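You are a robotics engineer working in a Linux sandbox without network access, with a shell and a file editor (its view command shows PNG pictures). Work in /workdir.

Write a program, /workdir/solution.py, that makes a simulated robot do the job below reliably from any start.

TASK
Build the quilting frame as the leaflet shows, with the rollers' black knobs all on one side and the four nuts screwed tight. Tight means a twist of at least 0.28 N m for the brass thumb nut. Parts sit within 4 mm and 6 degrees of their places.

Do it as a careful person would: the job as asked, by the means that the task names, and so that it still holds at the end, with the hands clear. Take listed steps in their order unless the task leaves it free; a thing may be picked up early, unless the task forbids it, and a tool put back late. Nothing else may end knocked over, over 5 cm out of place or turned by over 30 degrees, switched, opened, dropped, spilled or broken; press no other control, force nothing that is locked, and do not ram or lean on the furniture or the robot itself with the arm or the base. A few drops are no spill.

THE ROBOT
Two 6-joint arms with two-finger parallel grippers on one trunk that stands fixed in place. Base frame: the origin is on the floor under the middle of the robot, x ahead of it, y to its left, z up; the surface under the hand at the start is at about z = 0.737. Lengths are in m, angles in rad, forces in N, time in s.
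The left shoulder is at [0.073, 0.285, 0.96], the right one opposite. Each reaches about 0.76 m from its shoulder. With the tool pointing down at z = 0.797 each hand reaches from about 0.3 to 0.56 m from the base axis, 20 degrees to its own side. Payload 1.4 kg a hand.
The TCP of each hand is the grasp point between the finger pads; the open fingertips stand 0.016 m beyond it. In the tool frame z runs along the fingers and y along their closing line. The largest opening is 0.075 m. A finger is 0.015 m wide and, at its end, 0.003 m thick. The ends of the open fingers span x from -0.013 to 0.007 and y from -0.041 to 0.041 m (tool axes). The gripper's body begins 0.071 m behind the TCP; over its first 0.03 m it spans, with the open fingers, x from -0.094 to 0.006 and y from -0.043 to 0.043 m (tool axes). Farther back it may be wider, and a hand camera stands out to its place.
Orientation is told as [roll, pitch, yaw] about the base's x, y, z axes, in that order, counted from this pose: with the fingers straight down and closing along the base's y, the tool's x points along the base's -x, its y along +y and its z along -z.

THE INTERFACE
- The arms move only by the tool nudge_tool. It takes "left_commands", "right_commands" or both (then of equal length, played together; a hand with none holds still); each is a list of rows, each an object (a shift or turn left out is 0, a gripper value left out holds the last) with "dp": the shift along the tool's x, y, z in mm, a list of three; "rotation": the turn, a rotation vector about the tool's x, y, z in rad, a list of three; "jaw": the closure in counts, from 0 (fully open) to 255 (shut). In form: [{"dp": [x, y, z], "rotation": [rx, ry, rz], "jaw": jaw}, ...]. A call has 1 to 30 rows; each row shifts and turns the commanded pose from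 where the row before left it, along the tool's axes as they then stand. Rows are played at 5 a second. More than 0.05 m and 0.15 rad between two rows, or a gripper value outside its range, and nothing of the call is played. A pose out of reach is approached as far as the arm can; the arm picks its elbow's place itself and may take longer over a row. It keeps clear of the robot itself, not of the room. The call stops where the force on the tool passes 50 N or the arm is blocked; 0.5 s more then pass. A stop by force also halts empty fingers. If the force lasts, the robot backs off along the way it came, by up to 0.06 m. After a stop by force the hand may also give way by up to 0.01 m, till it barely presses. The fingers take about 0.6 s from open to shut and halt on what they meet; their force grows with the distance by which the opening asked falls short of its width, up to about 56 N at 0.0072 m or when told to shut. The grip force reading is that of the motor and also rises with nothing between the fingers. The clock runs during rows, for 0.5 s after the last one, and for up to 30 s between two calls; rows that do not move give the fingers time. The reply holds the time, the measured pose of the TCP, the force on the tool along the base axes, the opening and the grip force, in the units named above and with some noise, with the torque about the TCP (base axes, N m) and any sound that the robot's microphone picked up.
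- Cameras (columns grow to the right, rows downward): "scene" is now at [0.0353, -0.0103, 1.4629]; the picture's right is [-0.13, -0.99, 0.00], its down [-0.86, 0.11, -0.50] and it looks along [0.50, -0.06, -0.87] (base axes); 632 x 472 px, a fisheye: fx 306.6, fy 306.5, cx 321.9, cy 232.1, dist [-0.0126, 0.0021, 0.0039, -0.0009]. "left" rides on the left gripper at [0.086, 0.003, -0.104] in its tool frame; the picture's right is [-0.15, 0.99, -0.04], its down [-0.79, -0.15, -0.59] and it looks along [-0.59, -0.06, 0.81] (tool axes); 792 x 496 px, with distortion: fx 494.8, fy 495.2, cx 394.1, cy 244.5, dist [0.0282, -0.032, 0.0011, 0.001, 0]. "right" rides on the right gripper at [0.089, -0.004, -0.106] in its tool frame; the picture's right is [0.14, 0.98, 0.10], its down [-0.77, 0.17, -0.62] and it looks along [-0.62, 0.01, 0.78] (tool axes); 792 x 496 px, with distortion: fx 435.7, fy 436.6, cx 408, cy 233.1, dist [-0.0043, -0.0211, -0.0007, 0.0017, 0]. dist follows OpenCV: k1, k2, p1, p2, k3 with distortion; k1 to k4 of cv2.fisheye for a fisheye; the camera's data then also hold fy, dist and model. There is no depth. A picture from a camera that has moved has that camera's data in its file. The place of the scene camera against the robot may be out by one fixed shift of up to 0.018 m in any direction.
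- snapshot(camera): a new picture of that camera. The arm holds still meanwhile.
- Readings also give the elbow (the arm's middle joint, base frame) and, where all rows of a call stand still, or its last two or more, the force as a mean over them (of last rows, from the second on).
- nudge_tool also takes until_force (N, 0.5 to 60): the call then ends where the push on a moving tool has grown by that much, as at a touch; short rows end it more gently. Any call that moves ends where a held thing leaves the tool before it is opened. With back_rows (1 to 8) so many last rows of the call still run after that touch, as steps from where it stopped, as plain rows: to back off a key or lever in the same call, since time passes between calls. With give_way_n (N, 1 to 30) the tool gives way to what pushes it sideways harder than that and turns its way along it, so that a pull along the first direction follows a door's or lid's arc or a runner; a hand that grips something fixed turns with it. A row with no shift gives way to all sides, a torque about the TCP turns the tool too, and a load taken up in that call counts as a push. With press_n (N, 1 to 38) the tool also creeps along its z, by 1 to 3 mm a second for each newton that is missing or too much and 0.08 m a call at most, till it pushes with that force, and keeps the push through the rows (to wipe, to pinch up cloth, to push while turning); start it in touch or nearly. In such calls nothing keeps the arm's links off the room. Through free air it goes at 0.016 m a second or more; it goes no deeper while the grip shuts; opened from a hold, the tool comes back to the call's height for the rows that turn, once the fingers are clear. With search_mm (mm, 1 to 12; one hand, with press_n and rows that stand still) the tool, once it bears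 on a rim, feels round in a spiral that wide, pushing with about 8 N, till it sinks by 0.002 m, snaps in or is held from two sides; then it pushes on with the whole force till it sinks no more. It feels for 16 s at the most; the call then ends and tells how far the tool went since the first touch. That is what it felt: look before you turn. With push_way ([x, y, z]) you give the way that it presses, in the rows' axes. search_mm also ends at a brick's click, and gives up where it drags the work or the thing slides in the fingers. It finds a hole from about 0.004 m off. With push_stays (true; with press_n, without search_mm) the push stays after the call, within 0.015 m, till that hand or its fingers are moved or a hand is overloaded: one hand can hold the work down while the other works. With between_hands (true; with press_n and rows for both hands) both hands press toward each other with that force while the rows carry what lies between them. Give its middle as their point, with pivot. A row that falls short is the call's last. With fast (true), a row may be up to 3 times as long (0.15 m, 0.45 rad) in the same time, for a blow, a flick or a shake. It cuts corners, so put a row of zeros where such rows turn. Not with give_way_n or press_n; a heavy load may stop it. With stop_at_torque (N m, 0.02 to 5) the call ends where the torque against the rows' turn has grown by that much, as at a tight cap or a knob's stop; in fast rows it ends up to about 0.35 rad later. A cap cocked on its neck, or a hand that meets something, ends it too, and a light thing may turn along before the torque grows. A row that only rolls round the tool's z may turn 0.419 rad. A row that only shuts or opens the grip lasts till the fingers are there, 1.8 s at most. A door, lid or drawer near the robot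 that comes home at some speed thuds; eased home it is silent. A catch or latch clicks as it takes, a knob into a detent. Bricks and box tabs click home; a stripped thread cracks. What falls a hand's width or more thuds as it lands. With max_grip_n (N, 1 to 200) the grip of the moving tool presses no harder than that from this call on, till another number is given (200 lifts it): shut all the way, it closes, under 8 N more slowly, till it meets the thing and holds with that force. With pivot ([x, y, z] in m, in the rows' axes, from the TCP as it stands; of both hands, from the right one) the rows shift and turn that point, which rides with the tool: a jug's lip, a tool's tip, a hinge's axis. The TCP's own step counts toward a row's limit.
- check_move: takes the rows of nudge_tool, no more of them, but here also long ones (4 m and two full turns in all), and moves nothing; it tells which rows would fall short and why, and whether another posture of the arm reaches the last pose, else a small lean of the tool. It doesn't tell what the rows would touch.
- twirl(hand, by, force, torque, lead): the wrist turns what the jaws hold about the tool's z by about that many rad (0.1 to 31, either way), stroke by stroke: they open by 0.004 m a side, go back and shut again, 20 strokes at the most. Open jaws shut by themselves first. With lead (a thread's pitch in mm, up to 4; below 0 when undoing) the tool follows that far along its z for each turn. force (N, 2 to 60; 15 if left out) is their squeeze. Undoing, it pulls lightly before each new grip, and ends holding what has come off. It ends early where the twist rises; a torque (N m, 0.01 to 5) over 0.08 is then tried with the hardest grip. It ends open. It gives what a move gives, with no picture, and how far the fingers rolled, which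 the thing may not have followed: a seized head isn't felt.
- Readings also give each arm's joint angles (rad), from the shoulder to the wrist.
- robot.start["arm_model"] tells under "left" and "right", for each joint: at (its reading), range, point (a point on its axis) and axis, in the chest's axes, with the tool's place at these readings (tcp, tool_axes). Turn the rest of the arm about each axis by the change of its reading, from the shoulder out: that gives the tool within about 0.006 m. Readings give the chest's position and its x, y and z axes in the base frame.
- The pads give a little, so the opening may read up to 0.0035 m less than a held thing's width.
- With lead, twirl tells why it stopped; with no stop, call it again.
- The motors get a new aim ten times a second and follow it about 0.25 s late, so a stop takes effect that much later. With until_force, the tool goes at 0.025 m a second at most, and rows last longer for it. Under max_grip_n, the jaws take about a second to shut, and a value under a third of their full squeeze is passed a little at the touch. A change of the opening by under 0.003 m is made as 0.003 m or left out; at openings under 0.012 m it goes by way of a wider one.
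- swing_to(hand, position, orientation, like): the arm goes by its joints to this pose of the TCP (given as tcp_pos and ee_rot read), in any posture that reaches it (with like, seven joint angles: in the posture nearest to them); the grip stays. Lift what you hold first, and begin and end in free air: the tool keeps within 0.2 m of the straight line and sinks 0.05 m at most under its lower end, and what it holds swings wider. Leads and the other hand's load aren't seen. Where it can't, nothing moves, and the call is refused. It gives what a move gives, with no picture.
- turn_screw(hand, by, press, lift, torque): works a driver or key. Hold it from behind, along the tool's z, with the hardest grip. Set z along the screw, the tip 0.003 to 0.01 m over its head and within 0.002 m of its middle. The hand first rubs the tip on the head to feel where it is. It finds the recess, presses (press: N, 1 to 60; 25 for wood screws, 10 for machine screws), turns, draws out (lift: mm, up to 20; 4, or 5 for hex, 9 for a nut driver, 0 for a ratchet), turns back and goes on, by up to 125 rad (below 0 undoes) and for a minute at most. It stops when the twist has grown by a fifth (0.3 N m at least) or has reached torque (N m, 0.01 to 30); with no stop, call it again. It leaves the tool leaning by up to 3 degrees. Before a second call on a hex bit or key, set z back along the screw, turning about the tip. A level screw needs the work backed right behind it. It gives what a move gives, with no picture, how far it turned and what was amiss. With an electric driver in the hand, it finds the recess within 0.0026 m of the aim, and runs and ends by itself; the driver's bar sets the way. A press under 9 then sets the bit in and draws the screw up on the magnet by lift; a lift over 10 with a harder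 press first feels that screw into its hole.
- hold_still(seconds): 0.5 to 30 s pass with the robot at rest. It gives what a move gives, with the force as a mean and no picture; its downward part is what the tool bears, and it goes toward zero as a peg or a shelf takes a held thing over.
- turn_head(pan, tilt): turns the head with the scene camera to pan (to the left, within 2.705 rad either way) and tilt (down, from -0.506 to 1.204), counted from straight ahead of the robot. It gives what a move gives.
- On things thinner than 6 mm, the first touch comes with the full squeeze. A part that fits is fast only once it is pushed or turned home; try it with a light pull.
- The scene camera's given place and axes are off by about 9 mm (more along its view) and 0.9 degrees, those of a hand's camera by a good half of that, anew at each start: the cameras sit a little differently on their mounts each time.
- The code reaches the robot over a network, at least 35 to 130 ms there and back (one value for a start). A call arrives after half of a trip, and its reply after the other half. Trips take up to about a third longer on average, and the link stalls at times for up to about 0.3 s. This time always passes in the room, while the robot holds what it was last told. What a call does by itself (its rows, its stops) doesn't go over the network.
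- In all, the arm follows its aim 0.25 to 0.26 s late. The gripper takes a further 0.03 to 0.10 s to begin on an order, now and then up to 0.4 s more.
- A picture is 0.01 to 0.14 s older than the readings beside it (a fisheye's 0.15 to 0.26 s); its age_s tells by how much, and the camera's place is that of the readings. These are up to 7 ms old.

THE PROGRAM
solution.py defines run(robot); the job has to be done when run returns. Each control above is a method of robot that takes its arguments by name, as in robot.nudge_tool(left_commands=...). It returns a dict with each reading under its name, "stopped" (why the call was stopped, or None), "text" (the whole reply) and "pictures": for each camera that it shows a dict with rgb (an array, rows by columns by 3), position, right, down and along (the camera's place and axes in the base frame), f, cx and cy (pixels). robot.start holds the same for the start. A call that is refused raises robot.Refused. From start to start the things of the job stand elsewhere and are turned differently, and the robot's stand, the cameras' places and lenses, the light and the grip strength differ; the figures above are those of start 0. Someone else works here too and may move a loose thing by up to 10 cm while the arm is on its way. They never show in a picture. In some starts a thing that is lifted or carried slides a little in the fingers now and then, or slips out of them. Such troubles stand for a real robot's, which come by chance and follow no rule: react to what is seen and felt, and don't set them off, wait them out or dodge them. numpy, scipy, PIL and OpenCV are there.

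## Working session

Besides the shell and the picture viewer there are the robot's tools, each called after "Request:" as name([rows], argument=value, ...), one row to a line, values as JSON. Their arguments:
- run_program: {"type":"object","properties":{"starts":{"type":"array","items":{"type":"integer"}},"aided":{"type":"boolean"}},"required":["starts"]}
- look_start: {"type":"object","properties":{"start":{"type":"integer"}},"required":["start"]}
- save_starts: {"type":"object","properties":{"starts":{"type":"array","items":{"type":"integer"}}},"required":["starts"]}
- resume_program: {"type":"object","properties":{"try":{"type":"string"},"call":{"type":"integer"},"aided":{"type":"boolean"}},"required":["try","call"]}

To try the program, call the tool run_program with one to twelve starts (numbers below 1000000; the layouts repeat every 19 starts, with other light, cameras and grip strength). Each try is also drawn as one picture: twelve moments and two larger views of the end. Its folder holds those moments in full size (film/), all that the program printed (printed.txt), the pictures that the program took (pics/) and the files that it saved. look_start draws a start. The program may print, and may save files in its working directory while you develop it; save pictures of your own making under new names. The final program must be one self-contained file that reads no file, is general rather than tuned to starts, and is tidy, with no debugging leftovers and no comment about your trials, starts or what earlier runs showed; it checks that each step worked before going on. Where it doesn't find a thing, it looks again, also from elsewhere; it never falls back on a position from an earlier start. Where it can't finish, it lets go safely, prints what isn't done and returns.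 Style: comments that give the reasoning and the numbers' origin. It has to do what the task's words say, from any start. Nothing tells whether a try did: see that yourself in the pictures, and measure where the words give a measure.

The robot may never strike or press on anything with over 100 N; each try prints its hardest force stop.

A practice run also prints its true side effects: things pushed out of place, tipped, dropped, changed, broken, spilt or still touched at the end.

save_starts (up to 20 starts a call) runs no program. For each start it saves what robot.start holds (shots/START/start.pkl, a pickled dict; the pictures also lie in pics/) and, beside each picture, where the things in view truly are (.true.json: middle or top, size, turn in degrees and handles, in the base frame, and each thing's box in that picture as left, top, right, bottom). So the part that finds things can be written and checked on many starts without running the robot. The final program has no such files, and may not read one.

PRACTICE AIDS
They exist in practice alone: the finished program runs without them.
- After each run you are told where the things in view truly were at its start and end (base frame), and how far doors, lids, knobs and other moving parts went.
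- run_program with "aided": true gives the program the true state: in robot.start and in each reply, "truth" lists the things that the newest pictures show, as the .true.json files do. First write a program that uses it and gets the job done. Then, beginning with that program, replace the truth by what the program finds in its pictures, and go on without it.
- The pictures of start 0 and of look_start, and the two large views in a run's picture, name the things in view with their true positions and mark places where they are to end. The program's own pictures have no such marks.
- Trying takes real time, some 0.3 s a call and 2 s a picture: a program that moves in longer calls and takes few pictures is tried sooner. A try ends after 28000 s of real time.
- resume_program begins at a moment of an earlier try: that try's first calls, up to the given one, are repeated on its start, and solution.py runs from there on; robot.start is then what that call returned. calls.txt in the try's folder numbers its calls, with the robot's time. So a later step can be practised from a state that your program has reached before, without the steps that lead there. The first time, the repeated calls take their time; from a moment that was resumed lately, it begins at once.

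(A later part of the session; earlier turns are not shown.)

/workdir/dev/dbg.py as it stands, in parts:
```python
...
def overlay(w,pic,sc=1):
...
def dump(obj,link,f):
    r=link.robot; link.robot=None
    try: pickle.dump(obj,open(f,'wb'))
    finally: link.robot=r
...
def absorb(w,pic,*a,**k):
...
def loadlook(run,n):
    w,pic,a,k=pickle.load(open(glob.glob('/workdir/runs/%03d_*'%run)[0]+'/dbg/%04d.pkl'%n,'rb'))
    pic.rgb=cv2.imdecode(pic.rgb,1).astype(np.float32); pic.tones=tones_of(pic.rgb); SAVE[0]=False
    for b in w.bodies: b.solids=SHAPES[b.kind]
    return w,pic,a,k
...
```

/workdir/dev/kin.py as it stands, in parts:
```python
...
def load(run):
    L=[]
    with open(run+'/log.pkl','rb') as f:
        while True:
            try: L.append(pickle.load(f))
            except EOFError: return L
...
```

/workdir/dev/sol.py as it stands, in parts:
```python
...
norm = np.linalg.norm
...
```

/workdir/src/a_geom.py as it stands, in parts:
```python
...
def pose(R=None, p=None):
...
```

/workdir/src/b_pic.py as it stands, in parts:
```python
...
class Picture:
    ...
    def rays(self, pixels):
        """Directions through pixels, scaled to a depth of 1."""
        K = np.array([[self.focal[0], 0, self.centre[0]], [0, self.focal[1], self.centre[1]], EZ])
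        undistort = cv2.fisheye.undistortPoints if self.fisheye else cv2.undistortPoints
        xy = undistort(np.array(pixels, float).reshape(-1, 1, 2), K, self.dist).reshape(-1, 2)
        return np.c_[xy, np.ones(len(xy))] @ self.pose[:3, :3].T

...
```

```bash
cd /workdir; cat src/c_arm.py; cat dev/dbg.py dev/build.sh dev/mont.py
```

```text
# ------------------------------------------------------------------------------------------
# Arms
# ------------------------------------------------------------------------------------------
class Trouble(Exception):
    """A step did not work out; the caller looks again and tries anew."""


JOINTS = [0, 1, 3, 4, 5, 6]  # the readings list seven angles, of which the third is fixed
# Measured on these arms, shoulder to wrist: how far a joint's aim must lead it to overcome
# friction (rad), the smallest step that it then makes, that step's scatter, and the servo's
# stiffness (N m / rad).
DEAD_BAND = np.array([5, 26, 18, 21, 17, 15]) * 1e-3
SMALLEST_STEP = np.array([2, 4, 4, 3, 3, 3]) * 1e-3
STEP_SCATTER = np.array([1.8, 3, 3, 2.5, 2.2, 2.2]) * 1e-3
STIFFNESS = np.array([80, 80, 80, 12, 12, 12])
BACKLASH = 2.5e-3
# Prior spread of what separates an arm's readings from the truth: its mount (shift, turn),
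# the joints' zero points, their sag per N m of gravity and their backlash, the fingers' place
# on the wrist, and the camera's place on the hand (shift, turn).
ARM_ERRORS = 1e-3 * np.array([4, 4, 3, 10, 12, 8] + [12, 15, 20, 25, 25, 15] + [0, 2, 4, 10, 10, 5]
                             + [1.2] * 6 + [1, .5, 1] + [4, 4, 6, 6, 6, 6])
USUAL_BACKLASH = np.array([2.7, 1.5, .8, 2, 2.6, 2.2]) * 1e-3


class Link:
    """The robot, with its newest readings."""

    def __init__(self, robot):
        self.robot, self.reading = robot, robot.start

    def call(self, name, **arguments):
        try:
            reply = getattr(self.robot, name)(**arguments)
        except self.robot.Refused as refusal:
            raise Trouble(f'{name} was refused: {refusal}') from None
        if 'left_tcp_pos' in reply:
            self.reading = reply
        return reply


class Arm:
    """Kinematics, the errors of the readings, and motion that makes up for joint friction."""

    def __init__(self, link, name, slot):
        self.link, self.name, self.slot = link, name, slot
        self.side = 1 if name == 'left' else -1
        start = link.reading
        model = start['arm_model'][name]
        chest = pose(np.array(start['chest axes']).T, start['chest position'])
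        self.zero = np.array(model['at'])[JOINTS]
        self.limits = np.array(model['range'])[JOINTS]
        self.points = apply(chest, model['point'])[JOINTS]
        self.axes = np.array([unit(chest[:3, :3] @ model['axis'][j]) for j in JOINTS])
        home = chest @ pose(np.array(model['tool_axes']).T, model['tcp'])
        self.home = pose(Rotation.from_matrix(home[:3, :3]).as_matrix(), home[:3, 3])
        self.measure_links()
        self.camera = inverse(self.home) @ Picture(start['pictures'][name]).read
        self.errors = np.zeros(len(ARM_ERRORS))
        self.q = self.zero.copy()       # joint angles as read
        self.aim = self.home.copy()     # the commanded pose, which the rows move
        self.aim_q = self.zero.copy()
        self.aim_known = True
        self.play = np.zeros(6)         # the side of its backlash at which each joint rests
        self.band, self.bias = DEAD_BAND.copy(), np.zeros(6)
        self.pose = self.home.copy()    # the fingers' true pose; kept by World.refresh
        self.fingers = Body('fingers', solids=[])
        self.fingers.parent, self.fingers.relative = self, np.eye(4)
        self.held, self.calibrated = None, False

    # --- kinematics
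    def chain(self, q):
        """Tool pose, and each joint's point and axis."""
        R, p, points, axes = np.eye(3), np.zeros(3), [], []
        for point, axis, angle in zip(self.points, self.axes, q - self.zero):
            points.append(R @ point + p)
            axes.append(R @ axis)
            R = R @ turn(axis * angle)
            p = points[-1] - R @ point
        return pose(R, p) @ self.home, np.array(points), np.array(axes)

    def jacobian(self, q, point=(0, 0, 0)):
        """Twist of a point of the tool for each joint."""
        tool, points, axes = self.chain(q)
        return np.vstack([np.cross(axes, apply(tool, point) - points).T, axes.T])

    def measure_links(self):
        """Link lengths, from the posture with the upper arm upright and the tool hanging."""
        tool, P, A = self.chain(np.array([0, 0, 1, 1, 1, 0]) * np.pi / 2)
        self.wrist = apply(inverse(tool), [P[5, 0], P[5, 1], P[4, 2]])
        self.foot, self.shoulder = P[0, :2], (P[1, 0] - P[0, 0], P[1, 2])
        self.lengths = (P[2, 2] - P[1, 2], norm(P[3] - P[2]), P[3, 2] - P[4, 2])
        self.crook = np.arctan2(P[3, 2] - P[2, 2], P[3, 0] - P[2, 0])
        self.signs = np.sign([A[0, 2], A[4, 0], A[5, 2]])

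    def solve(self, M):
        """Joint angles that read as the pose M, in closed form: joints 2 to 4 are parallel and
        the wrist's centre lies in their plane.  None if the arm is too short."""
        upper, fore, drop = self.lengths
        centre = apply(M, self.wrist)
        out = centre[:2] - self.foot
        heading = np.arctan2(out[1], out[0])
        Q = turn(-EZ * heading) @ M[:3, :3] @ DOWN
        pitch, lean = np.arctan2(Q[0, 2], Q[2, 2]), np.arcsin(np.clip(-Q[1, 2], -1, 1))
        x = np.hypot(*out) + drop * np.sin(pitch) - self.shoulder[0]
        z = centre[2] + drop * np.cos(pitch) - self.shoulder[1]
        cosine = (x * x + z * z - upper ** 2 - fore ** 2) / (2 * upper * fore)
        if abs(cosine) >= 1:
            return None
        bend = np.arccos(cosine)
        q2 = np.arctan2(x, z) - np.arctan2(fore * np.sin(bend), upper + fore * cosine)
        q3 = bend + self.crook
        return np.array([heading * self.signs[0], q2, q3, pitch - q2 - q3 + np.pi,
                         np.pi / 2 + lean * self.signs[1], np.arctan2(Q[1, 0], Q[1, 1]) * self.signs[2]])

    def room(self, q):
        """Least angle left to a joint's end or to an elbow too straight to steer."""
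        if q is None:
            return -1.0
        return min((q - self.limits[:, 0]).min(), (self.limits[:, 1] - q).min(),
                   (q[2] - self.crook - .2) / 2)

    def joint_errors(self, q):
        """For each joint the factors of its three errors: 1, gravity's torque, backlash side."""
        tool, P, A = self.chain(q)
        middles = np.array([(P[1] + P[2]) / 2, (P[2] + P[3]) / 2, (P[3] + P[4]) / 2, P[5],
                            apply(tool, [-.03, 0, -.11])])
        weights = np.array([12, 9, 4.5, 4, 7])  # N, rough: the filter scales them
        torque = np.zeros(6)
        for j in range(1, 6):
            moment = weights[j - 1:] @ (middles[j - 1:] - P[j])
            torque[j] = moment[0] * A[j, 1] - moment[1] * A[j, 0]
        return np.array([np.ones(6), torque, -self.play])

    def true_pose(self, q):
        e = self.errors
        q = q + (self.joint_errors(q) * e[6:24].reshape(3, 6)).sum(0) - USUAL_BACKLASH * self.play
        M = turned(self.chain(q)[0], e[3:6], self.points[0])
        return shifted(M, e[:3] + M[:3, :3] @ e[24:27])

    def error_jacobian(self):
        """Twist of the fingers for each of the arm's errors (the camera's own move nothing)."""
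        J = self.jacobian(self.q)
        return np.hstack([lever(self.pose[:3, 3] - self.points[0]),
                          *(J * factor for factor in self.joint_errors(self.q)),
                          lever(np.zeros(3), self.pose[:3, :3])[:, :3], np.zeros((6, 6))])

    def reach(self, M, margin=.04):
        """Joint readings at which the fingers truly stand at M, or None."""
        asked = M
        for _ in range(3):
            q = self.solve(asked)
            if q is None:
                return None
            asked = nudged(asked, difference(M, self.true_pose(q)))
        q = self.solve(asked)
        return q if self.room(q) > margin else None

    # --- readings
    def value(self, name):
        return np.array(self.link.reading[f'{self.name}_{name}'])

    @property
    def opening(self):
        return float(self.value('grip_width'))

    def read(self, camera=None):
        """Joint angles from all readings together: the listed angles and the tool's turn come
        in steps of 0.1 degrees, a picture's axes and the positions much finer."""
        listed = self.value('joint angles')[JOINTS]
        if camera is None:
            R = Rotation.from_euler('xyz', self.value('ee_rot')).as_matrix() @ DOWN
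            tool, fine = pose(R, self.value('tcp_pos')), 1
        else:
            tool, fine = camera @ inverse(self.camera), 4
        weights = np.array([8, 8, 8, fine, fine, fine])
        J = self.jacobian(listed) * weights[:, None]
        miss = difference(tool, self.chain(listed)[0]) * weights
        q = listed + np.linalg.solve(J.T @ J + np.eye(6), J.T @ miss)
        self.play = np.clip(self.play + (q - self.q) / BACKLASH, -1, 1)
        self.q = q

    # --- motion
    def nudge(self, rows, **options):
        reply = self.link.call('nudge_tool', **{self.name + '_commands': rows}, **options)
        self.read()
        if reply['stopped'] or 'out of reach' in reply['text'] or set(options) - {'max_grip_n'}:
            self.aim_known = False
        return reply

    def anchor(self):
        """After a stop or a pressing call the commanded pose is unknown: set it to where the
        tool stands, which also takes all load off the work."""
        if not self.aim_known:
            aim = self.chain(self.q)[0]
            angles = Rotation.from_matrix(aim[:3, :3] @ DOWN).as_euler('xyz')
            self.aim, self.aim_q, self.aim_known = aim, self.q.copy(), True
            self.link.call('swing_to', hand=self.name, position=aim[:3, 3].tolist(),
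                           orientation=angles.tolist(), like=self.value('joint angles').tolist())
            self.read()

    def rows_to(self, aim_q):
        """Rows that bring the commanded pose to these joint angles, within a row's limits."""
        aim_q = np.clip(aim_q, self.limits[:, 0] + .01, self.limits[:, 1] - .01)
        step = difference(self.chain(aim_q)[0], self.aim)
        count = int(max(norm(step[:3]) / .04, norm(step[3:]) / .13)) + 1
        rows = []
        for q in np.linspace(self.aim_q, aim_q, count + 1)[1:]:
            M = self.chain(q)[0]
            D = inverse(self.aim) @ M
            rows.append({'dp': (D[:3, 3] / MM).tolist(), 'rotation': turn_of(D).tolist()})
            self.aim = M
        self.aim_q = aim_q
        return rows

    def command(self, aims, **options):
        """Play joint aims, then a row at rest for the wrist to finish creeping."""
        rows = [row for q in aims for row in self.rows_to(q)] + [{'dp': [0, 0, 0]}]
        for i in range(0, len(rows), 30):
            try:
                reply = self.nudge(rows[i:i + 30], **options)
            except Trouble:
                self.aim_known = False
                raise
            if not self.aim_known:
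                raise Trouble(f'the {self.name} arm stopped: {reply["stopped"] or "out of reach"}')

    def follow(self, path, force=None):
        """Go through joint readings, each joint's aim leading it by its dead band.  force: what
        the tool is to exert on top of that (base axes)."""
        self.anchor()
        start, way, aims = self.q.copy(), np.zeros(6), []
        turning_point = start.copy()
        for q in path:
            moves = abs(q - turning_point) > 1.5e-3
            way = np.where(moves, np.sign(q - turning_point), way)
            turning_point = np.where(moves, q, turning_point)
            push = 0 if force is None else self.jacobian(q)[:3].T @ force / STIFFNESS
            aims.append(q + self.bias + way * self.band + push)
        self.command(aims)
        sliding = way * (path[-1] - (path[-4] if len(path) > 3 else start)) > .012
        self.play = np.where(sliding, way, self.play)
        if force is None:
            # A joint that slid to its stop shows the edge of its dead band.
            short = np.clip(path[-1] - self.q, -.01, .01) * sliding
            self.bias += .25 * short
            self.band = np.clip(self.band + .12 * short * way, .4 * DEAD_BAND, 2 * DEAD_BAND)

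    def line(self, goal, step=.012, start=None):
        """Joint readings along the straight way to a true pose; None where out of reach."""
        start = self.true_pose(self.q) if start is None else start
        twist = difference(goal, start)
        count = int(max(norm(twist[:3]), .2 * norm(twist[3:])) / step) + 1
        path = [self.reach(nudged(start, twist * (i + 1) / count), .015) for i in range(count)]
        return None if any(q is None for q in path) else path

    def move(self, goal, step=.012, force=None):
        path = self.line(goal, step)
        if path is None:
            raise Trouble(f'the {self.name} arm does not reach {goal[:3, 3].round(3)}')
        self.follow(path, force)

    def settle(self, goal, point=(0, 0, 0), within=(.6, .6, 1.5, 12, 12, 12), tries=7):
        """Correct until a point of the tool lies within so many mm and mrad of the goal.  Every
        joint that moves jumps a little at random, so only the joints worth it are moved."""
        self.anchor()
        allowed, offset = np.array(within) * 1e-3, pose(p=point)
        extra = np.zeros(6)
        for attempt in range(tries + 1):
            miss = difference(goal @ offset, self.true_pose(self.q) @ offset) / allowed
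            if abs(miss).max() < 1 or attempt == tries:
                return miss * allowed
            J = self.jacobian(self.q, point) / allowed[:, None]
            options = []
            for chosen in list(itertools.product((False, True), repeat=6))[1:]:
                chosen, step = np.array(chosen), np.zeros(6)
                step[chosen] = np.linalg.lstsq(J[:, chosen], miss, rcond=None)[0]
                slack = USUAL_BACKLASH * (np.sign(step) - self.play) * chosen
                motor = np.sign(step) * np.maximum(abs(step + slack), SMALLEST_STEP)
                cost = ((miss - J @ (motor - slack)) ** 2).sum() + ((J * STEP_SCATTER * chosen) ** 2).sum()
                options.append((cost, motor))
            step = min(options, key=lambda option: option[0])[1]
            before, way = self.q.copy(), np.sign(step)
            resting = .4 * np.clip(self.aim_q - before - self.bias, -self.band, self.band)
            lead = np.where(way != 0, way * self.band + extra * (extra * way > 0), resting)
            self.command([before + step + self.bias + lead])
            stuck = (way != 0) & (way * (self.q - before) < .35 * abs(step))
            extra = np.where(stuck, extra + 2e-3 * way, 0)

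    def jaws(self, opening, force=200):
        counts = int(np.clip(round(255 * (1 - opening / .075)), 0, 255))
        self.nudge([{'jaw': counts}], max_grip_n=force)


"""Development hooks: logging, overlays, checkpoints. Not part of the final program."""
import sys, os, pickle, time, glob
os.environ.setdefault('OPENBLAS_NUM_THREADS','1')
sys.path.insert(0,'/workdir/dev')
import sol
from sol import *
np.set_printoptions(precision=1,suppress=True,linewidth=170)
NAMES={'frame leg':'leg','notched rail':'rail','quilt roller':'roller','keeper bar':'keeper','brass thumb nut':'nut','frame base':'base','project board':'board'}
class Rec:
    def __init__(s,robot,n0=0):
        s.robot=robot; s.start=robot.start; s.Refused=robot.Refused; s.n=n0; s.truth=robot.start.get('truth')
        s.f=open('log.pkl','wb'); s.put('start',{},robot.start)
    def put(s,n,k,r):
        r=dict(r); r['pictures']={c:{a:b for a,b in p.items() if a!='rgb'} for c,p in r.get('pictures',{}).items()}
        pickle.dump((n,k,r),s.f); s.f.flush()
    def __getattr__(s,n):
        if n.startswith('__'): raise AttributeError(n)
        def f(**k):
            try: r=getattr(s.robot,n)(**k)
            except s.Refused as e: print('   REFUSED',n,e); raise
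            s.n+=1; s.put(n,k,r); s.truth=r.get('truth',s.truth)
            ex=[l for l in r['text'].split('\n') if not l.startswith(('t:','left_','right_','chest','head pan','taken','left joints allow','right joints allow'))]
            if ex or r['stopped']: print('   #%d %s:'%(s.n,n),r['stopped'],'|'.join(ex)[:400])
            return r
        return f
def overlay(w,pic,sc=1):
    scn=w.scenery(pic); keep=[(b,b.pose) for b in scn]
    if pic.arm is not None and getattr(pic,'hand',None) is not None:
        for b in scn:
            if b.parent is pic.arm: b.pose=pic.hand@b.relative
    E=Edges(pic,scn,[b for b in scn if b.kind!='arm'])
    for b,p in keep: b.pose=p
    im=cv2.resize(pic.rgb[...,::-1].astype(np.uint8),None,fx=sc,fy=sc,interpolation=cv2.INTER_CUBIC)
    if len(E.pixels):
        o,wt=E.candidates(pic,4); _,bel=nearest_edges(o,wt,0*o[:,0],1.2)
        for p,b in zip(E.pixels,bel): cv2.circle(im,tuple((((p+.5)*sc-.5)*16).round().astype(int)),14,(0,255,0) if b>.4 else (0,0,255),-1,cv2.LINE_AA,4)
    return im[::-1,::-1].copy() if pic.arm else im
def dump(obj,link,f):
    r=link.robot; link.robot=None
    try: pickle.dump(obj,open(f,'wb'))
    finally: link.robot=r
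_absorb=World.absorb
SAVE=[True]
def absorb(w,pic,*a,**k):
    n=getattr(w.link.robot,'n',0); name=pic.arm.name if pic.arm else 'scene'; t=time.process_time()
    if SAVE[0]:
        os.makedirs('dbg',exist_ok=True); rgb,tn,bl=pic.rgb,pic.tones,pic.blurs
        pic.rgb=cv2.imencode('.jpg',rgb.astype(np.uint8),[1,98,cv2.IMWRITE_JPEG_SAMPLING_FACTOR,0x111111])[1]; pic.tones=None; pic.blurs={}
        dump((w,pic,a,k),w.link,'dbg/%04d.pkl'%n); pic.rgb,pic.tones,pic.blurs=rgb,tn,bl
    before={b:b.relative for b in w.known()}; h=pic.pose.copy()
    _absorb(w,pic,*a,**k)
    d=difference(pic.pose,h); s=''
    for b in w.known():
        if b.seen>6:
            e=difference(b.relative,before[b]); big=norm(e[:3])>.001 or norm(e[3:])>.017
            if big or b.match<.65 or isinstance(b.parent,Arm): s+=' %s%d:%.2f/%d'%(b.kind[:3],w.bodies.index(b),b.match,b.seen)+('%s%s'%(e[:3]*1000,e[3:]/DEG) if big else '')
    print('  look #%d %s cam %.1fmm %.2fdeg s=%.4f f=%.2f (%.1fs)'%(n,name,norm(d[:3])*1000,norm(d[3:])/DEG,w.scale,pic.arm.fingers.match if pic.arm else 0,time.process_time()-t),s)
    if SAVE[0]: cv2.imwrite('dbg/%04d.jpg'%n,overlay(w,pic),[1,88])
World.absorb=absorb
def loadlook(run,n):
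    w,pic,a,k=pickle.load(open(glob.glob('/workdir/runs/%03d_*'%run)[0]+'/dbg/%04d.pkl'%n,'rb'))
    pic.rgb=cv2.imdecode(pic.rgb,1).astype(np.float32); pic.tones=tones_of(pic.rgb); SAVE[0]=False
    for b in w.bodies: b.solids=SHAPES[b.kind]
    return w,pic,a,k
def from_truth(w,things):
    """rough start values from the truth, for experiments"""
    g={}
    for t in things: g.setdefault(NAMES[t['name']],[]).append(t)
    w.scale=g['roller'][0]['size'][0]/.302; yaw=g['roller'][0]['yaw']*DEG
    r=np.mean([t['centre'] for t in g['roller']],0); l=np.mean([t['centre'] for t in g['leg']],0); c=(r*395+l*338)/733; c[2]=g['nut'][0]['foot_top_z'][0]
    w.put(w.board,None,flat(c,yaw),spread(3,2,0,.7))
    w.put(w.base,w.board,w.on(w.board,flat([.035,0,.02])),spread(1,0,0,.5))
    for k in ('leg','rail','roller','keeper','nut'):
        for b,t in zip([b for b in w.bodies if b.kind==k],g[k]):
            p=np.array(t['centre'])
            if k=='leg': p[2]=c[2]+20*w.mm
            w.put(b,w.board,flat(p,t['yaw']*DEG),spread(2,.5,0,1*(k!='nut')))
def compare(w,truth):
    out=[]
    for t in truth:
        k=NAMES[t['name']]; off={'leg':51,'base':-10,'board':7}.get(k,0)
        ds=[apply(b.pose,[0,0,off*w.mm])-t['centre'] for b in w.known(k)]
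        if ds: out.append('%s%s'%(k[:3],min(ds,key=norm)*1000))
    print('  vs truth',*out)
#!/bin/bash
cd /workdir && cat src/[a-z]_*.py > dev/sol.py && python3 -m py_compile dev/sol.py
import sys,cv2,numpy as np
# usage: mont.py out cols scale files...
out,cols,sc=sys.argv[1],int(sys.argv[2]),float(sys.argv[3])
ims=[]
for f in sys.argv[4:]:
    i=cv2.imread(f)
    if i is None: print('missing',f); continue
    if ('left' in f or 'right' in f) and 'film' not in f: i=i[::-1,::-1].copy()
    i=cv2.resize(i,None,fx=sc,fy=sc,interpolation=cv2.INTER_CUBIC if sc>1 else cv2.INTER_AREA)
    cv2.putText(i,f.split('/')[-1][:-4],(3,14),0,0.45,(0,255,255),1)
    ims.append(i)
H=max(i.shape[0] for i in ims);W=max(i.shape[1] for i in ims)
ims=[cv2.copyMakeBorder(i,0,H-i.shape[0],0,W-i.shape[1],0) for i in ims]
while len(ims)%cols: ims.append(np.zeros_like(ims[0]))
cv2.imwrite(out,np.vstack([np.hstack(ims[k:k+cols]) for k in range(0,len(ims),cols)]))
```

```bash
cd /workdir; cat src/d_world.py
```

```text
# ------------------------------------------------------------------------------------------
# The estimate of the scene
# ------------------------------------------------------------------------------------------
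KIT = dict(board=1, base=1, leg=4, rail=2, roller=3, keeper=2, nut=4)
GOOD_MATCH = .55  # a part in its place shows about 0.8 of its edges, a wrong place about 0.25


def spread(shift, height, tilt, yaw):
    """Standard deviations of a pose from mm and degrees."""
    return np.array([shift * MM, shift * MM, height * MM, tilt * DEG, tilt * DEG, yaw * DEG])


def root_of(covariance):
    """L with L L' = covariance, leaving out the directions that are fixed."""
    values, vectors = np.linalg.eigh(covariance)
    free = values > 1e-13
    return vectors[:, free] * np.sqrt(values[free])


class World:
    """Kalman filter over the kit's scale, the head camera's error, one picture's own jitter,
    both arms' errors and every part's pose."""
    SCALE, HEAD, JITTER = 0, slice(1, 7), slice(7, 13)

    def __init__(self, link):
        self.link, self.rng = link, np.random.default_rng(0)
        n = len(ARM_ERRORS)
        self.arms = [Arm(link, name, slice(13 + i * n, 13 + (i + 1) * n))
                     for i, name in enumerate(('left', 'right'))]
        kinds = [kind for kind, count in KIT.items() for _ in range(count)]
        first = 13 + 2 * n
        self.bodies = [Body(kind, slice(first + 6 * i, first + 6 * i + 6)) for i, kind in enumerate(kinds)]
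        self.board, self.base = self.bodies[:2]
        self.scale, self.head, self.jitter = .965, np.zeros(6), np.zeros(6)
        self.P = np.diag(np.r_[.03, spread(9, 11, .7, .7), np.zeros(6), ARM_ERRORS, ARM_ERRORS,
                               np.zeros(6 * len(kinds))] ** 2)

    # --- book-keeping
    @property
    def mm(self):
        """One millimetre of the kit's drawing, in metres."""
        return self.scale * MM

    def known(self, kind=None):
        return [b for b in self.bodies if b.relative is not None and kind in (None, b.kind)]

    def on(self, parent, relative):
        """Pose in the base frame of a pose on a part, whose lengths go with the kit's scale."""
        if parent is None:
            return relative
        factor = 1 if isinstance(parent, Arm) else self.scale
        return parent.pose @ pose(relative[:3, :3], relative[:3, 3] * factor)

    def refresh(self):
        for arm in self.arms:
            arm.pose = arm.fingers.pose = nudged(arm.true_pose(arm.q), self.jitter)
        for body in self.known():
            body.pose, body.scale = self.on(body.parent, body.relative), self.scale

    def put(self, body, parent, M, deviations):
        """Believe that a body is at M, carried by parent; deviations are in the parent's axes."""
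        self.refresh()
        relative = M if parent is None else inverse(parent.pose) @ M
        factor = self.scale if isinstance(parent, Body) else 1
        self.forget(body)
        body.parent, body.relative = parent, pose(relative[:3, :3], relative[:3, 3] / factor)
        self.loosen(body, deviations)
        self.refresh()

    def forget(self, body):
        body.parent = body.relative = None
        self.P[body.slot, :] = self.P[:, body.slot] = 0

    def loosen(self, body, deviations):
        self.P[body.slot, body.slot] += np.diag(np.square(deviations))

    def change(self, x):
        self.scale += x[self.SCALE]
        self.head, self.jitter = self.head + x[self.HEAD], self.jitter + x[self.JITTER]
        for arm in self.arms:
            arm.errors = arm.errors + x[arm.slot]
        for body in self.known():
            body.relative = nudged(body.relative, x[body.slot])
        self.refresh()

    def save(self):
        return (self.scale, self.head, self.jitter, self.P.copy(), [a.errors for a in self.arms],
                [(b.parent, b.relative) for b in self.bodies])

    def restore(self, saved):
        self.scale, self.head, self.jitter, P, errors, places = saved
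        self.P = P.copy()
        for arm, e in zip(self.arms, errors):
            arm.errors = e
        for body, (parent, relative) in zip(self.bodies, places):
            body.parent, body.relative = parent, relative
        self.refresh()

    # --- how the state moves what a picture shows
    def twist(self, thing):
        """Twist of an arm's or a body's origin for each state."""
        J = np.zeros((6, len(self.P)))
        if isinstance(thing, Arm):
            J[:, thing.slot], J[:, self.JITTER] = thing.error_jacobian(), np.eye(6)
            return J
        axes = np.eye(3)
        if thing.parent is not None:
            axes, r = thing.parent.pose[:3, :3], thing.pose[:3, 3] - thing.parent.pose[:3, 3]
            J = lever(r) @ self.twist(thing.parent)
            if isinstance(thing.parent, Body):
                J[:3, self.SCALE] += r / self.scale
        if thing.slot:
            J[:, thing.slot] = lever(np.zeros(3), axes)
        return J

    def aim_camera(self, picture):
        """Set a picture's true pose; returns its twist for each state."""
        arm = picture.arm
        if arm is None:
            picture.pose = picture.read @ nudged(np.eye(4), self.head + self.jitter)
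            J = np.zeros((6, len(self.P)))
            J[:, self.HEAD] = J[:, self.JITTER] = lever(np.zeros(3), picture.read[:3, :3])
            return J
        picture.pose = arm.pose @ nudged(arm.camera, arm.errors[-6:])
        J = lever(picture.pose[:3, 3] - arm.pose[:3, 3]) @ self.twist(arm)
        J[:, arm.slot.stop - 6:arm.slot.stop] = lever(np.zeros(3), arm.pose[:3, :3])
        return J

    def scenery(self, picture):
        """All that can show in a picture; the arms are rough blocks that only hide things."""
        bodies = self.known()
        for arm in self.arms:
            if arm is picture.arm:
                bodies.append(arm.fingers)
                continue
            joints = arm.chain(arm.q)[1]
            hand = Body('arm', solids=[box([-40, 0, -90], [120, 140, 220], UNKNOWN),
                                       box([60, 0, -115], [100, 50, 50], UNKNOWN)])
            hand.pose = arm.pose
            bodies.append(hand)
            for a, b in zip(joints[1:4], joints[2:5]):
                limb = Body('arm', solids=[box([0, 0, 0], [norm(b - a) / MM + 90, 100, 100], UNKNOWN)])
                limb.pose = pose(Rotation.align_vectors([b - a], [EX])[0].as_matrix(), (a + b) / 2)
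                bodies.append(limb)
        return bodies

    def predict(self, picture, scenery, wanted):
        """The edges of the wanted bodies, and their pixel shifts for each state."""
        camera = self.aim_camera(picture)
        edges = Edges(picture, scenery, wanted)
        motion = np.zeros((len(edges.body), 2, len(self.P)))
        for i in np.unique(edges.body):
            body, k = scenery[i], edges.body == i
            r, slope = edges.points[k] - body.pose[:3, 3], edges.slope[k]
            relative = self.twist(body) - lever(body.pose[:3, 3] - picture.pose[:3, 3]) @ camera
            motion[k] = np.concatenate([slope, np.cross(r[:, None], slope)], 2) @ relative
            if body.slot:
                motion[k, :, self.SCALE] += np.einsum('nij,nj->ni', slope, r) / self.scale
        return edges, motion

    def fit(self, picture, scenery, wanted, wide=False):
        """One Kalman update from the edges of the wanted bodies; sets their match and seen."""
        L = root_of(self.P)
        z = np.zeros(L.shape[1])  # the change so far, in units of the prior's spread
        for body in wanted:
            body.match = body.seen = 0.0
        for stage in ('wide', 'rough', 'fine')[0 if wide else 1:]:
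            edges, motion = self.predict(picture, scenery, wanted)
            if len(motion) < 8:
                self.change(-L @ z)
                return
            if stage == 'wide':
                step = edges.search(picture, motion @ L, self.rng)
            else:
                A = np.einsum('ni,nij->nj', edges.normals, motion) @ L
                sigmas = np.array([4, 3, 2.5, 2, 1.5] if stage == 'rough' else [2, 1.5, 1.2, 1.2])
                sigmas = sigmas * (.6 if picture.fisheye else 1)
                offsets, weights = edges.candidates(picture, int(2.5 * sigmas[0]) + 1)
                step = np.zeros(len(z))
                for i, sigma in enumerate(sigmas):
                    found, belief = nearest_edges(offsets, weights, A @ step, sigma)
                    if stage == 'fine' and i >= 2:
                        belief = belief * self.judge(scenery, edges, belief)
                    # Neighbouring points share their errors, so none counts as better than 2 px.
                    w = belief / max(sigma, 2.0) ** 2
                    information = A.T @ (A * w[:, None]) + np.eye(len(z))
                    step = np.linalg.solve(information, A.T @ (w * found) - z)
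            z = z + step
            self.change(L @ step)
        self.P = L @ np.linalg.solve(information, L.T)
        self.aim_camera(picture)

    @staticmethod
    def judge(scenery, edges, belief):
        """Rate each body by the share of its edges found, and say which points to trust.  A bar
        that is off lengthwise still shows its long edges, so its worst direction counts too."""
        trusted = np.zeros(len(belief), bool)
        for i in np.unique(edges.body):
            body, k = scenery[i], edges.body == i
            strength = edges.strength[k]
            ways = np.einsum('ni,nij->nj', edges.normals[k], edges.slope[k]) @ body.pose[:3, :3]
            weight = strength[:, None] * ways ** 2 / (ways ** 2).sum(1, keepdims=True)
            share = belief[k] @ strength / strength.sum()
            worst = ((belief[k] @ weight + 2 * share) / (weight.sum(0) + 2)).min()
            body.match, body.seen = (share + 2 * worst) / 3, strength.sum()
            trusted[k] = body.match > GOOD_MATCH - .1
        return trusted

    def fit_best(self, picture, scenery, wanted, tries):
        """Fit from where the bodies are believed to be; unless that is convincing, also from
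        wide searches.  Leaves the best fit, or no change if none is any good."""
        before, best = self.save(), None
        for attempt in range(tries + 1):
            self.restore(before)
            self.fit(picture, scenery, wanted, wide=attempt > 0)
            seen = sum(b.seen for b in wanted)
            score = sum(b.match * b.seen for b in wanted) / (seen + 1)
            if best is None or score > best[0]:
                best = score, self.save(), [(b.match, b.seen) for b in wanted]
            if best[0] > .76 or seen == 0:
                break
        self.restore(best[1] if best[0] > GOOD_MATCH - .12 else before)
        for body, (match, seen) in zip(wanted, best[2]):
            body.match, body.seen = match, seen

    # --- looking
    def snapshot(self, arm=None):
        name = arm.name if arm else 'scene'
        picture = Picture(self.link.call('snapshot', camera=name)['pictures'][name], arm)
        if arm:
            arm.read(picture.read)
            arm.fingers.solids = finger_shapes(arm.opening)
        self.refresh()
        self.aim_camera(picture)
        return picture

    def doubt(self, body):
        """Roughly how far a body's ends may be from where they are believed, in m."""
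        variance = np.diag(self.P)[body.slot]
        return np.sqrt(variance[:3].sum() + .06 ** 2 * variance[3:].sum())

    def absorb(self, picture, loaded=False):
        """Update everything from a picture.  The camera is fixed first, on what is well known,
        then each doubtful part is sought by itself.  loaded: the hand is pressing on something,
        which bends the arm by a millimetre or two."""
        scenery, arm = self.scenery(picture), picture.arm
        jitter = spread(1.5, 1.5, .4, .4) if loaded else spread(.5, .6, .1, .1)
        self.P[self.JITTER, self.JITTER] = np.diag(jitter ** 2)
        if arm and not arm.calibrated:
            self.fit_best(picture, scenery, [arm.fingers], 8)
            arm.calibrated = arm.fingers.match > GOOD_MATCH
        elif arm:
            self.fit(picture, scenery, [arm.fingers])
        doubtful = [b for b in self.known()[1:] if self.doubt(b) > 2.5 * MM]
        self.fit_best(picture, scenery, [b for b in self.known() if b not in doubtful], 3)
        for body in sorted(doubtful, key=lambda b: b is not self.base):
            self.fit_best(picture, scenery, [body], 4)
        self.aim_camera(picture)
        picture.hand = arm.pose if arm else None
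        self.jitter = np.zeros(6)
        self.P[self.JITTER, :] = self.P[:, self.JITTER] = 0
        self.refresh()

    def look(self, arm=None, loaded=False):
        picture = self.snapshot(arm)
        self.absorb(picture, loaded)
        return picture
```

```bash
cd /workdir; cat runs/008_start0/printed.txt | cut -c1-400; ls runs/008_start0 runs/008_start0/dbg; cat runs/008_start0/calls.txt | cut -c1-200 | tail -12
```

```text
  look #2 left cam 4.6mm 1.65deg s=0.9467 f=0.86 (0.3s)  bas1:0.87/218[0.9 1.8 0. ][ 0. -0.  0.] rai6:0.84/159[1.6 0.6 0.3][-0.   0.  -0.1] rol10:0.79/42[3.8 2.4 0.2][0.  0.  0.2] kee11:0.85/49[-2.6  0.9 -0.2][0.  0.  0.1] nut16:0.80/24[-0.4  1.  -0.1][0. 0. 0.]
  look #4 left cam 4.9mm 1.02deg s=0.9451 f=0.84 (1.0s)  boa0:0.60/115[-0.3 -1.8  0.1][ 0.  -0.   0.5] bas1:0.83/20[0.5 1.9 0. ][-0.   0.  -0.2] rai6:0.87/147[ 1.3  2.  -0.7][ 0.  -0.  -0.4] rol8:0.60/73[4.6 4.5 0.3][-0.   0.  -0.3] rol9:0.57/59[ 0.4  3.5 -0.1][-0.   0.  -0.3]
  look #6 left cam 3.5mm 0.32deg s=0.9491 f=0.83 (0.6s)  boa0:0.39/101 rol9:0.48/55
  look #8 left cam 1.4mm 0.18deg s=0.9457 f=0.86 (0.9s)  boa0:0.39/235 rol9:0.44/89
  look #10 left cam 1.0mm 0.39deg s=0.9472 f=0.86 (0.7s)  boa0:0.38/142 rol8:0.54/65 rol9:0.39/57 rol10:0.58/62 nut13:0.86/58[ 1.   2.2 -0.3][0. 0. 0.] nut14:0.85/55[-0.3  1.9 -0.3][0. 0. 0.] nut15:0.82/26[-0.9  1.3 -0.1][0. 0. 0.]
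  look #12 left cam 1.8mm 0.31deg s=0.9482 f=0.79 (0.8s)  boa0:0.48/167 rol8:0.53/53 rol9:0.25/61 nut13:0.87/59[0.8 1.2 0.3][0. 0. 0.] nut14:0.87/58[0.8 1.3 0.2][0. 0. 0.]
  look #14 left cam 1.9mm 0.20deg s=0.9469 f=0.82 (0.2s)  kee12:0.88/39[-1.7  1.7 -0.1][-0.   0.   0.4] nut15:0.83/53[ 0.7  1.3 -0. ][0. 0. 0.]
  look #16 left cam 1.1mm 0.20deg s=0.9468 f=0.86 (0.2s)  leg2:0.85/14[-2.7  0.2  0.1][ 0.   0.  -0.2] leg5:0.86/24[-1.9 -0.5  0.1][ 0.  -0.   0.1] rai7:0.87/30[-2.7 -0.5 -0.1][-0.   0.   0.1] kee12:0.88/84[-1.2  0.  -0.1][-0.  -0.  -1.1]
  look #18 right cam 8.6mm 2.41deg s=0.9468 f=0.81 (0.9s)  boa0:0.56/91[-1.1 -0.2 -0.5][-0.   0.  -0.2] leg3:0.85/38[-2.1  1.  -0. ][-0. -0. -0.] leg4:0.74/80[-2.3  0.5 -0.2][-0. -0. -0.] kee12:0.88/47[0.  1.  0.3][-0. -0. -0.]
  look #20 right cam 2.8mm 0.26deg s=0.9469 f=0.84 (0.1s)  boa0:0.61/61 nut14:0.51/20
  look #22 right cam 1.9mm 0.76deg s=0.9461 f=0.87 (0.1s)  leg3:0.80/88[-0.2 -1.1  0.2][0.  0.  0.1] leg4:0.75/92[-0.3 -1.1  0.5][0.  0.  0.3] rai7:0.77/106[ 0.1 -1.   0. ][-0.   0.   0.2]
  look #23 scene cam 23.0mm 1.76deg s=0.9456 f=0.00 (1.5s)  leg2:0.62/78 leg3:0.65/53 leg4:0.53/10 rai6:0.62/110 rol9:0.55/34 nut13:0.36/49 nut14:0.40/49 nut15:0.43/50 nut16:0.36/49
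  vs truth leg[-2.1 -0.3 -2. ] leg[-1.6 -0.3 -1.9] leg[-2.2 -0.3 -1.8] leg[-2.  -0.6 -2. ] rai[-1.2 -0.4 -1.8] rai[-2.4 -1.  -1.3] rol[-0.4  0.5 -1.1] rol[-4.5 -0.1 -1.5] rol[-0.2 -0.4 -1.2] kee[-2.5 -0.4 -1.7] kee[-2.5  0.7 -1.2] nut[-1.  -0.2 -1.4] nut[-1.5  0.6 -1.1] nut[-1.5  0.5 -1.2] nut[-1.8  0.4 -1.1] bas[-1.3  0.4 -1.7]
  look #27 right cam 1.9mm 0.14deg s=0.9442 f=0.87 (0.7s)  boa0:0.25/109 leg2:0.47/76 kee11:0.16/81 kee12:0.00/29
   #28 nudge_tool: None right hand out of reach, approached as far as the arm can: row 2 (row 2: the arm would meet the robot's body; short by 0.007 m and 0.0 rad)
Traceback (most recent call last):
  File "solution.py", line 24, in run
    R.move(G()); print(R.settle(G())*1000); w.look(R); R.jaws(0); print('width',R.opening,R.value('grip_force'))
    ~~~~~~^^^^^
  File "/workdir/dev/sol.py", line 695, in move
    self.follow(path, force)
    ~~~~~~~~~~~^^^^^^^^^^^^^
  File "/workdir/dev/sol.py", line 674, in follow
    self.command(aims)
    ~~~~~~~~~~~~^^^^^^
  File "/workdir/dev/sol.py", line 660, in command
    raise Trouble(f'the {self.name} arm stopped: {reply["stopped"] or "out of reach"}')
sol.Trouble: the right arm stopped: out of reach
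runs/008_start0:
calls.txt
dbg
film
film.png
log.pkl
pics
printed.txt
solution.py

runs/008_start0/dbg:
0002.jpg
0002.pkl
0004.jpg
0004.pkl
0006.jpg
0006.pkl
0008.jpg
0008.pkl
0010.jpg
0010.pkl
0012.jpg
0012.pkl
0014.jpg
0014.pkl
0016.jpg
0016.pkl
0018.jpg
0018.pkl
0020.jpg
0020.pkl
0022.jpg
0022.pkl
0023.jpg
0023.pkl
0027.jpg
0027.pkl
17 33.9 s nudge_tool
18 33.9 s snapshot
19 38.6 s nudge_tool
20 38.7 s snapshot
21 43.3 s nudge_tool
22 43.3 s snapshot
23 43.5 s snapshot
24 48.9 s nudge_tool
25 49.9 s nudge_tool
26 52.2 s nudge_tool
27 52.3 s snapshot
28 54.0 s nudge_tool
```

View /workdir/start0/pics/000_scene.png

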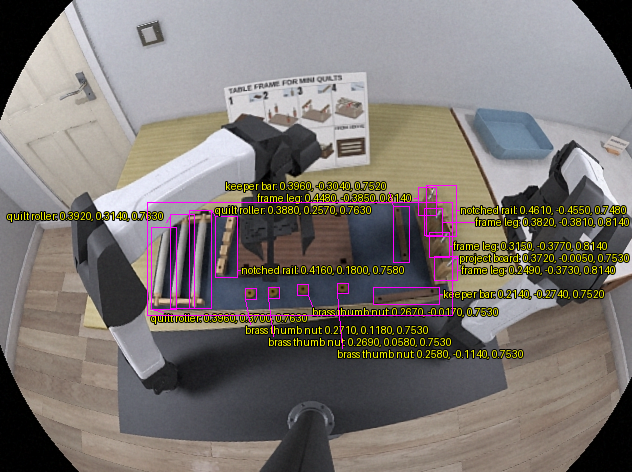

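View /workdir/runs/008_start0/dbg/0027.jpg

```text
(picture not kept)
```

```bash
cd /workdir; cat > /tmp/t.py <<'E'
import sys; sys.path.insert(0,'/workdir/dev')
from dbg import *
np.set_printoptions(precision=4)
w,pic,a,k=loadlook(8,27); print(pic.pose[:3,3])
px=np.array([[791-0,495-262],[791-791,495-356]]); r=pic.rays(px); n=np.cross(r[0],r[1]); n/=norm(n); print(n)
w2,p2,_,_=loadlook(8,23); _=w2.absorb(p2)
cv2.imwrite('/workdir/pics/a.png',overlay(w2,p2,2))
pickle.dump((p2,n,pic.pose),open('/tmp/x.pkl','wb'))
E
python3 /tmp/t.py
```

```text
[ 0.1142 -0.3695  0.8844]
[-0.4969 -0.0184 -0.8676]
  look #0 scene cam 23.0mm 1.77deg s=0.9456 f=0.00 (1.4s)  leg2:0.62/78 leg4:0.52/9 rai6:0.62/110 rol9:0.54/34 nut13:0.36/49 nut14:0.40/49 nut15:0.42/50 nut16:0.37/49
```

View /workdir/pics/a.png

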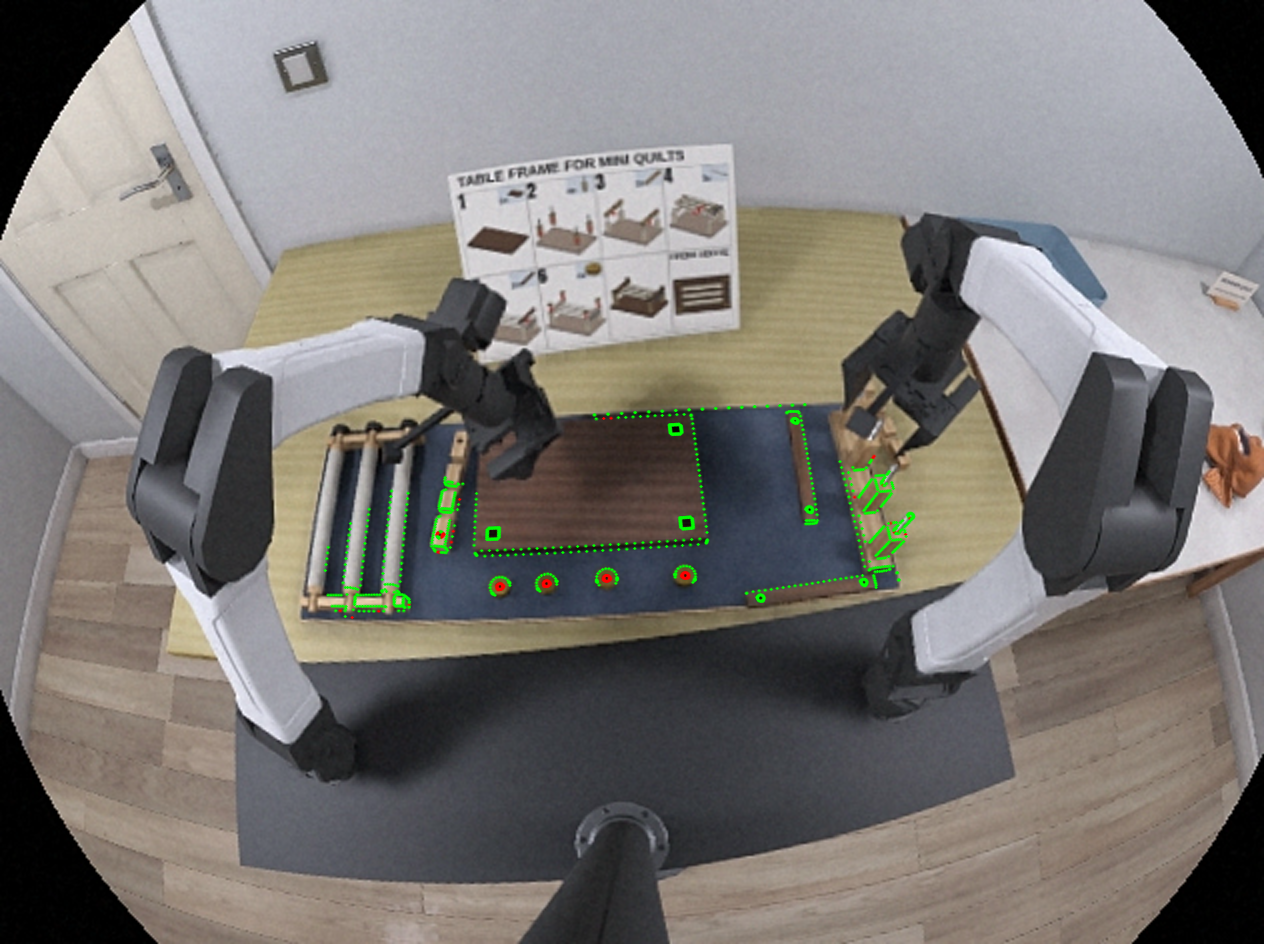

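View /workdir/runs/008_start0/film.png

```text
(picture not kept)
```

```bash
cd /workdir; cat > /tmp/t.py <<'E'
import sys; sys.path.insert(0,'/workdir/dev')
from dbg import *
np.set_printoptions(precision=4)
p2,n,c=pickle.load(open('/tmp/x.pkl','rb'))
for u in [(330,662),(600,646),(850,600)]:
    r=p2.rays([np.array(u)/2])[0]; e=p2.pose[:3,3]; t=(c[:3,3]-e)@n/(r@n); P=e+t*r; print(P)
for u in [(240,865),(1014,776),(237,700),(985,660),(620,838)]:
    r=p2.rays([np.array(u)/2])[0]; print(e+r*(P[2]-e[2])/r[2])
E
python3 /tmp/t.py; python3 dev/mont.py pics/a.png 2 1 runs/008_start0/dbg/00{06,08,10,12}.jpg
```

```text
[0.1667 0.3096 0.8399]
[ 0.1599 -0.0012  0.8504]
[ 0.1666 -0.2792  0.8525]
[-0.0771  0.4377  0.8525]
[-0.0844 -0.4336  0.8525]
[0.1193 0.4334 0.8525]
[ 0.0601 -0.4307  0.8525]
[-0.0422  0.0049  0.8525]
```

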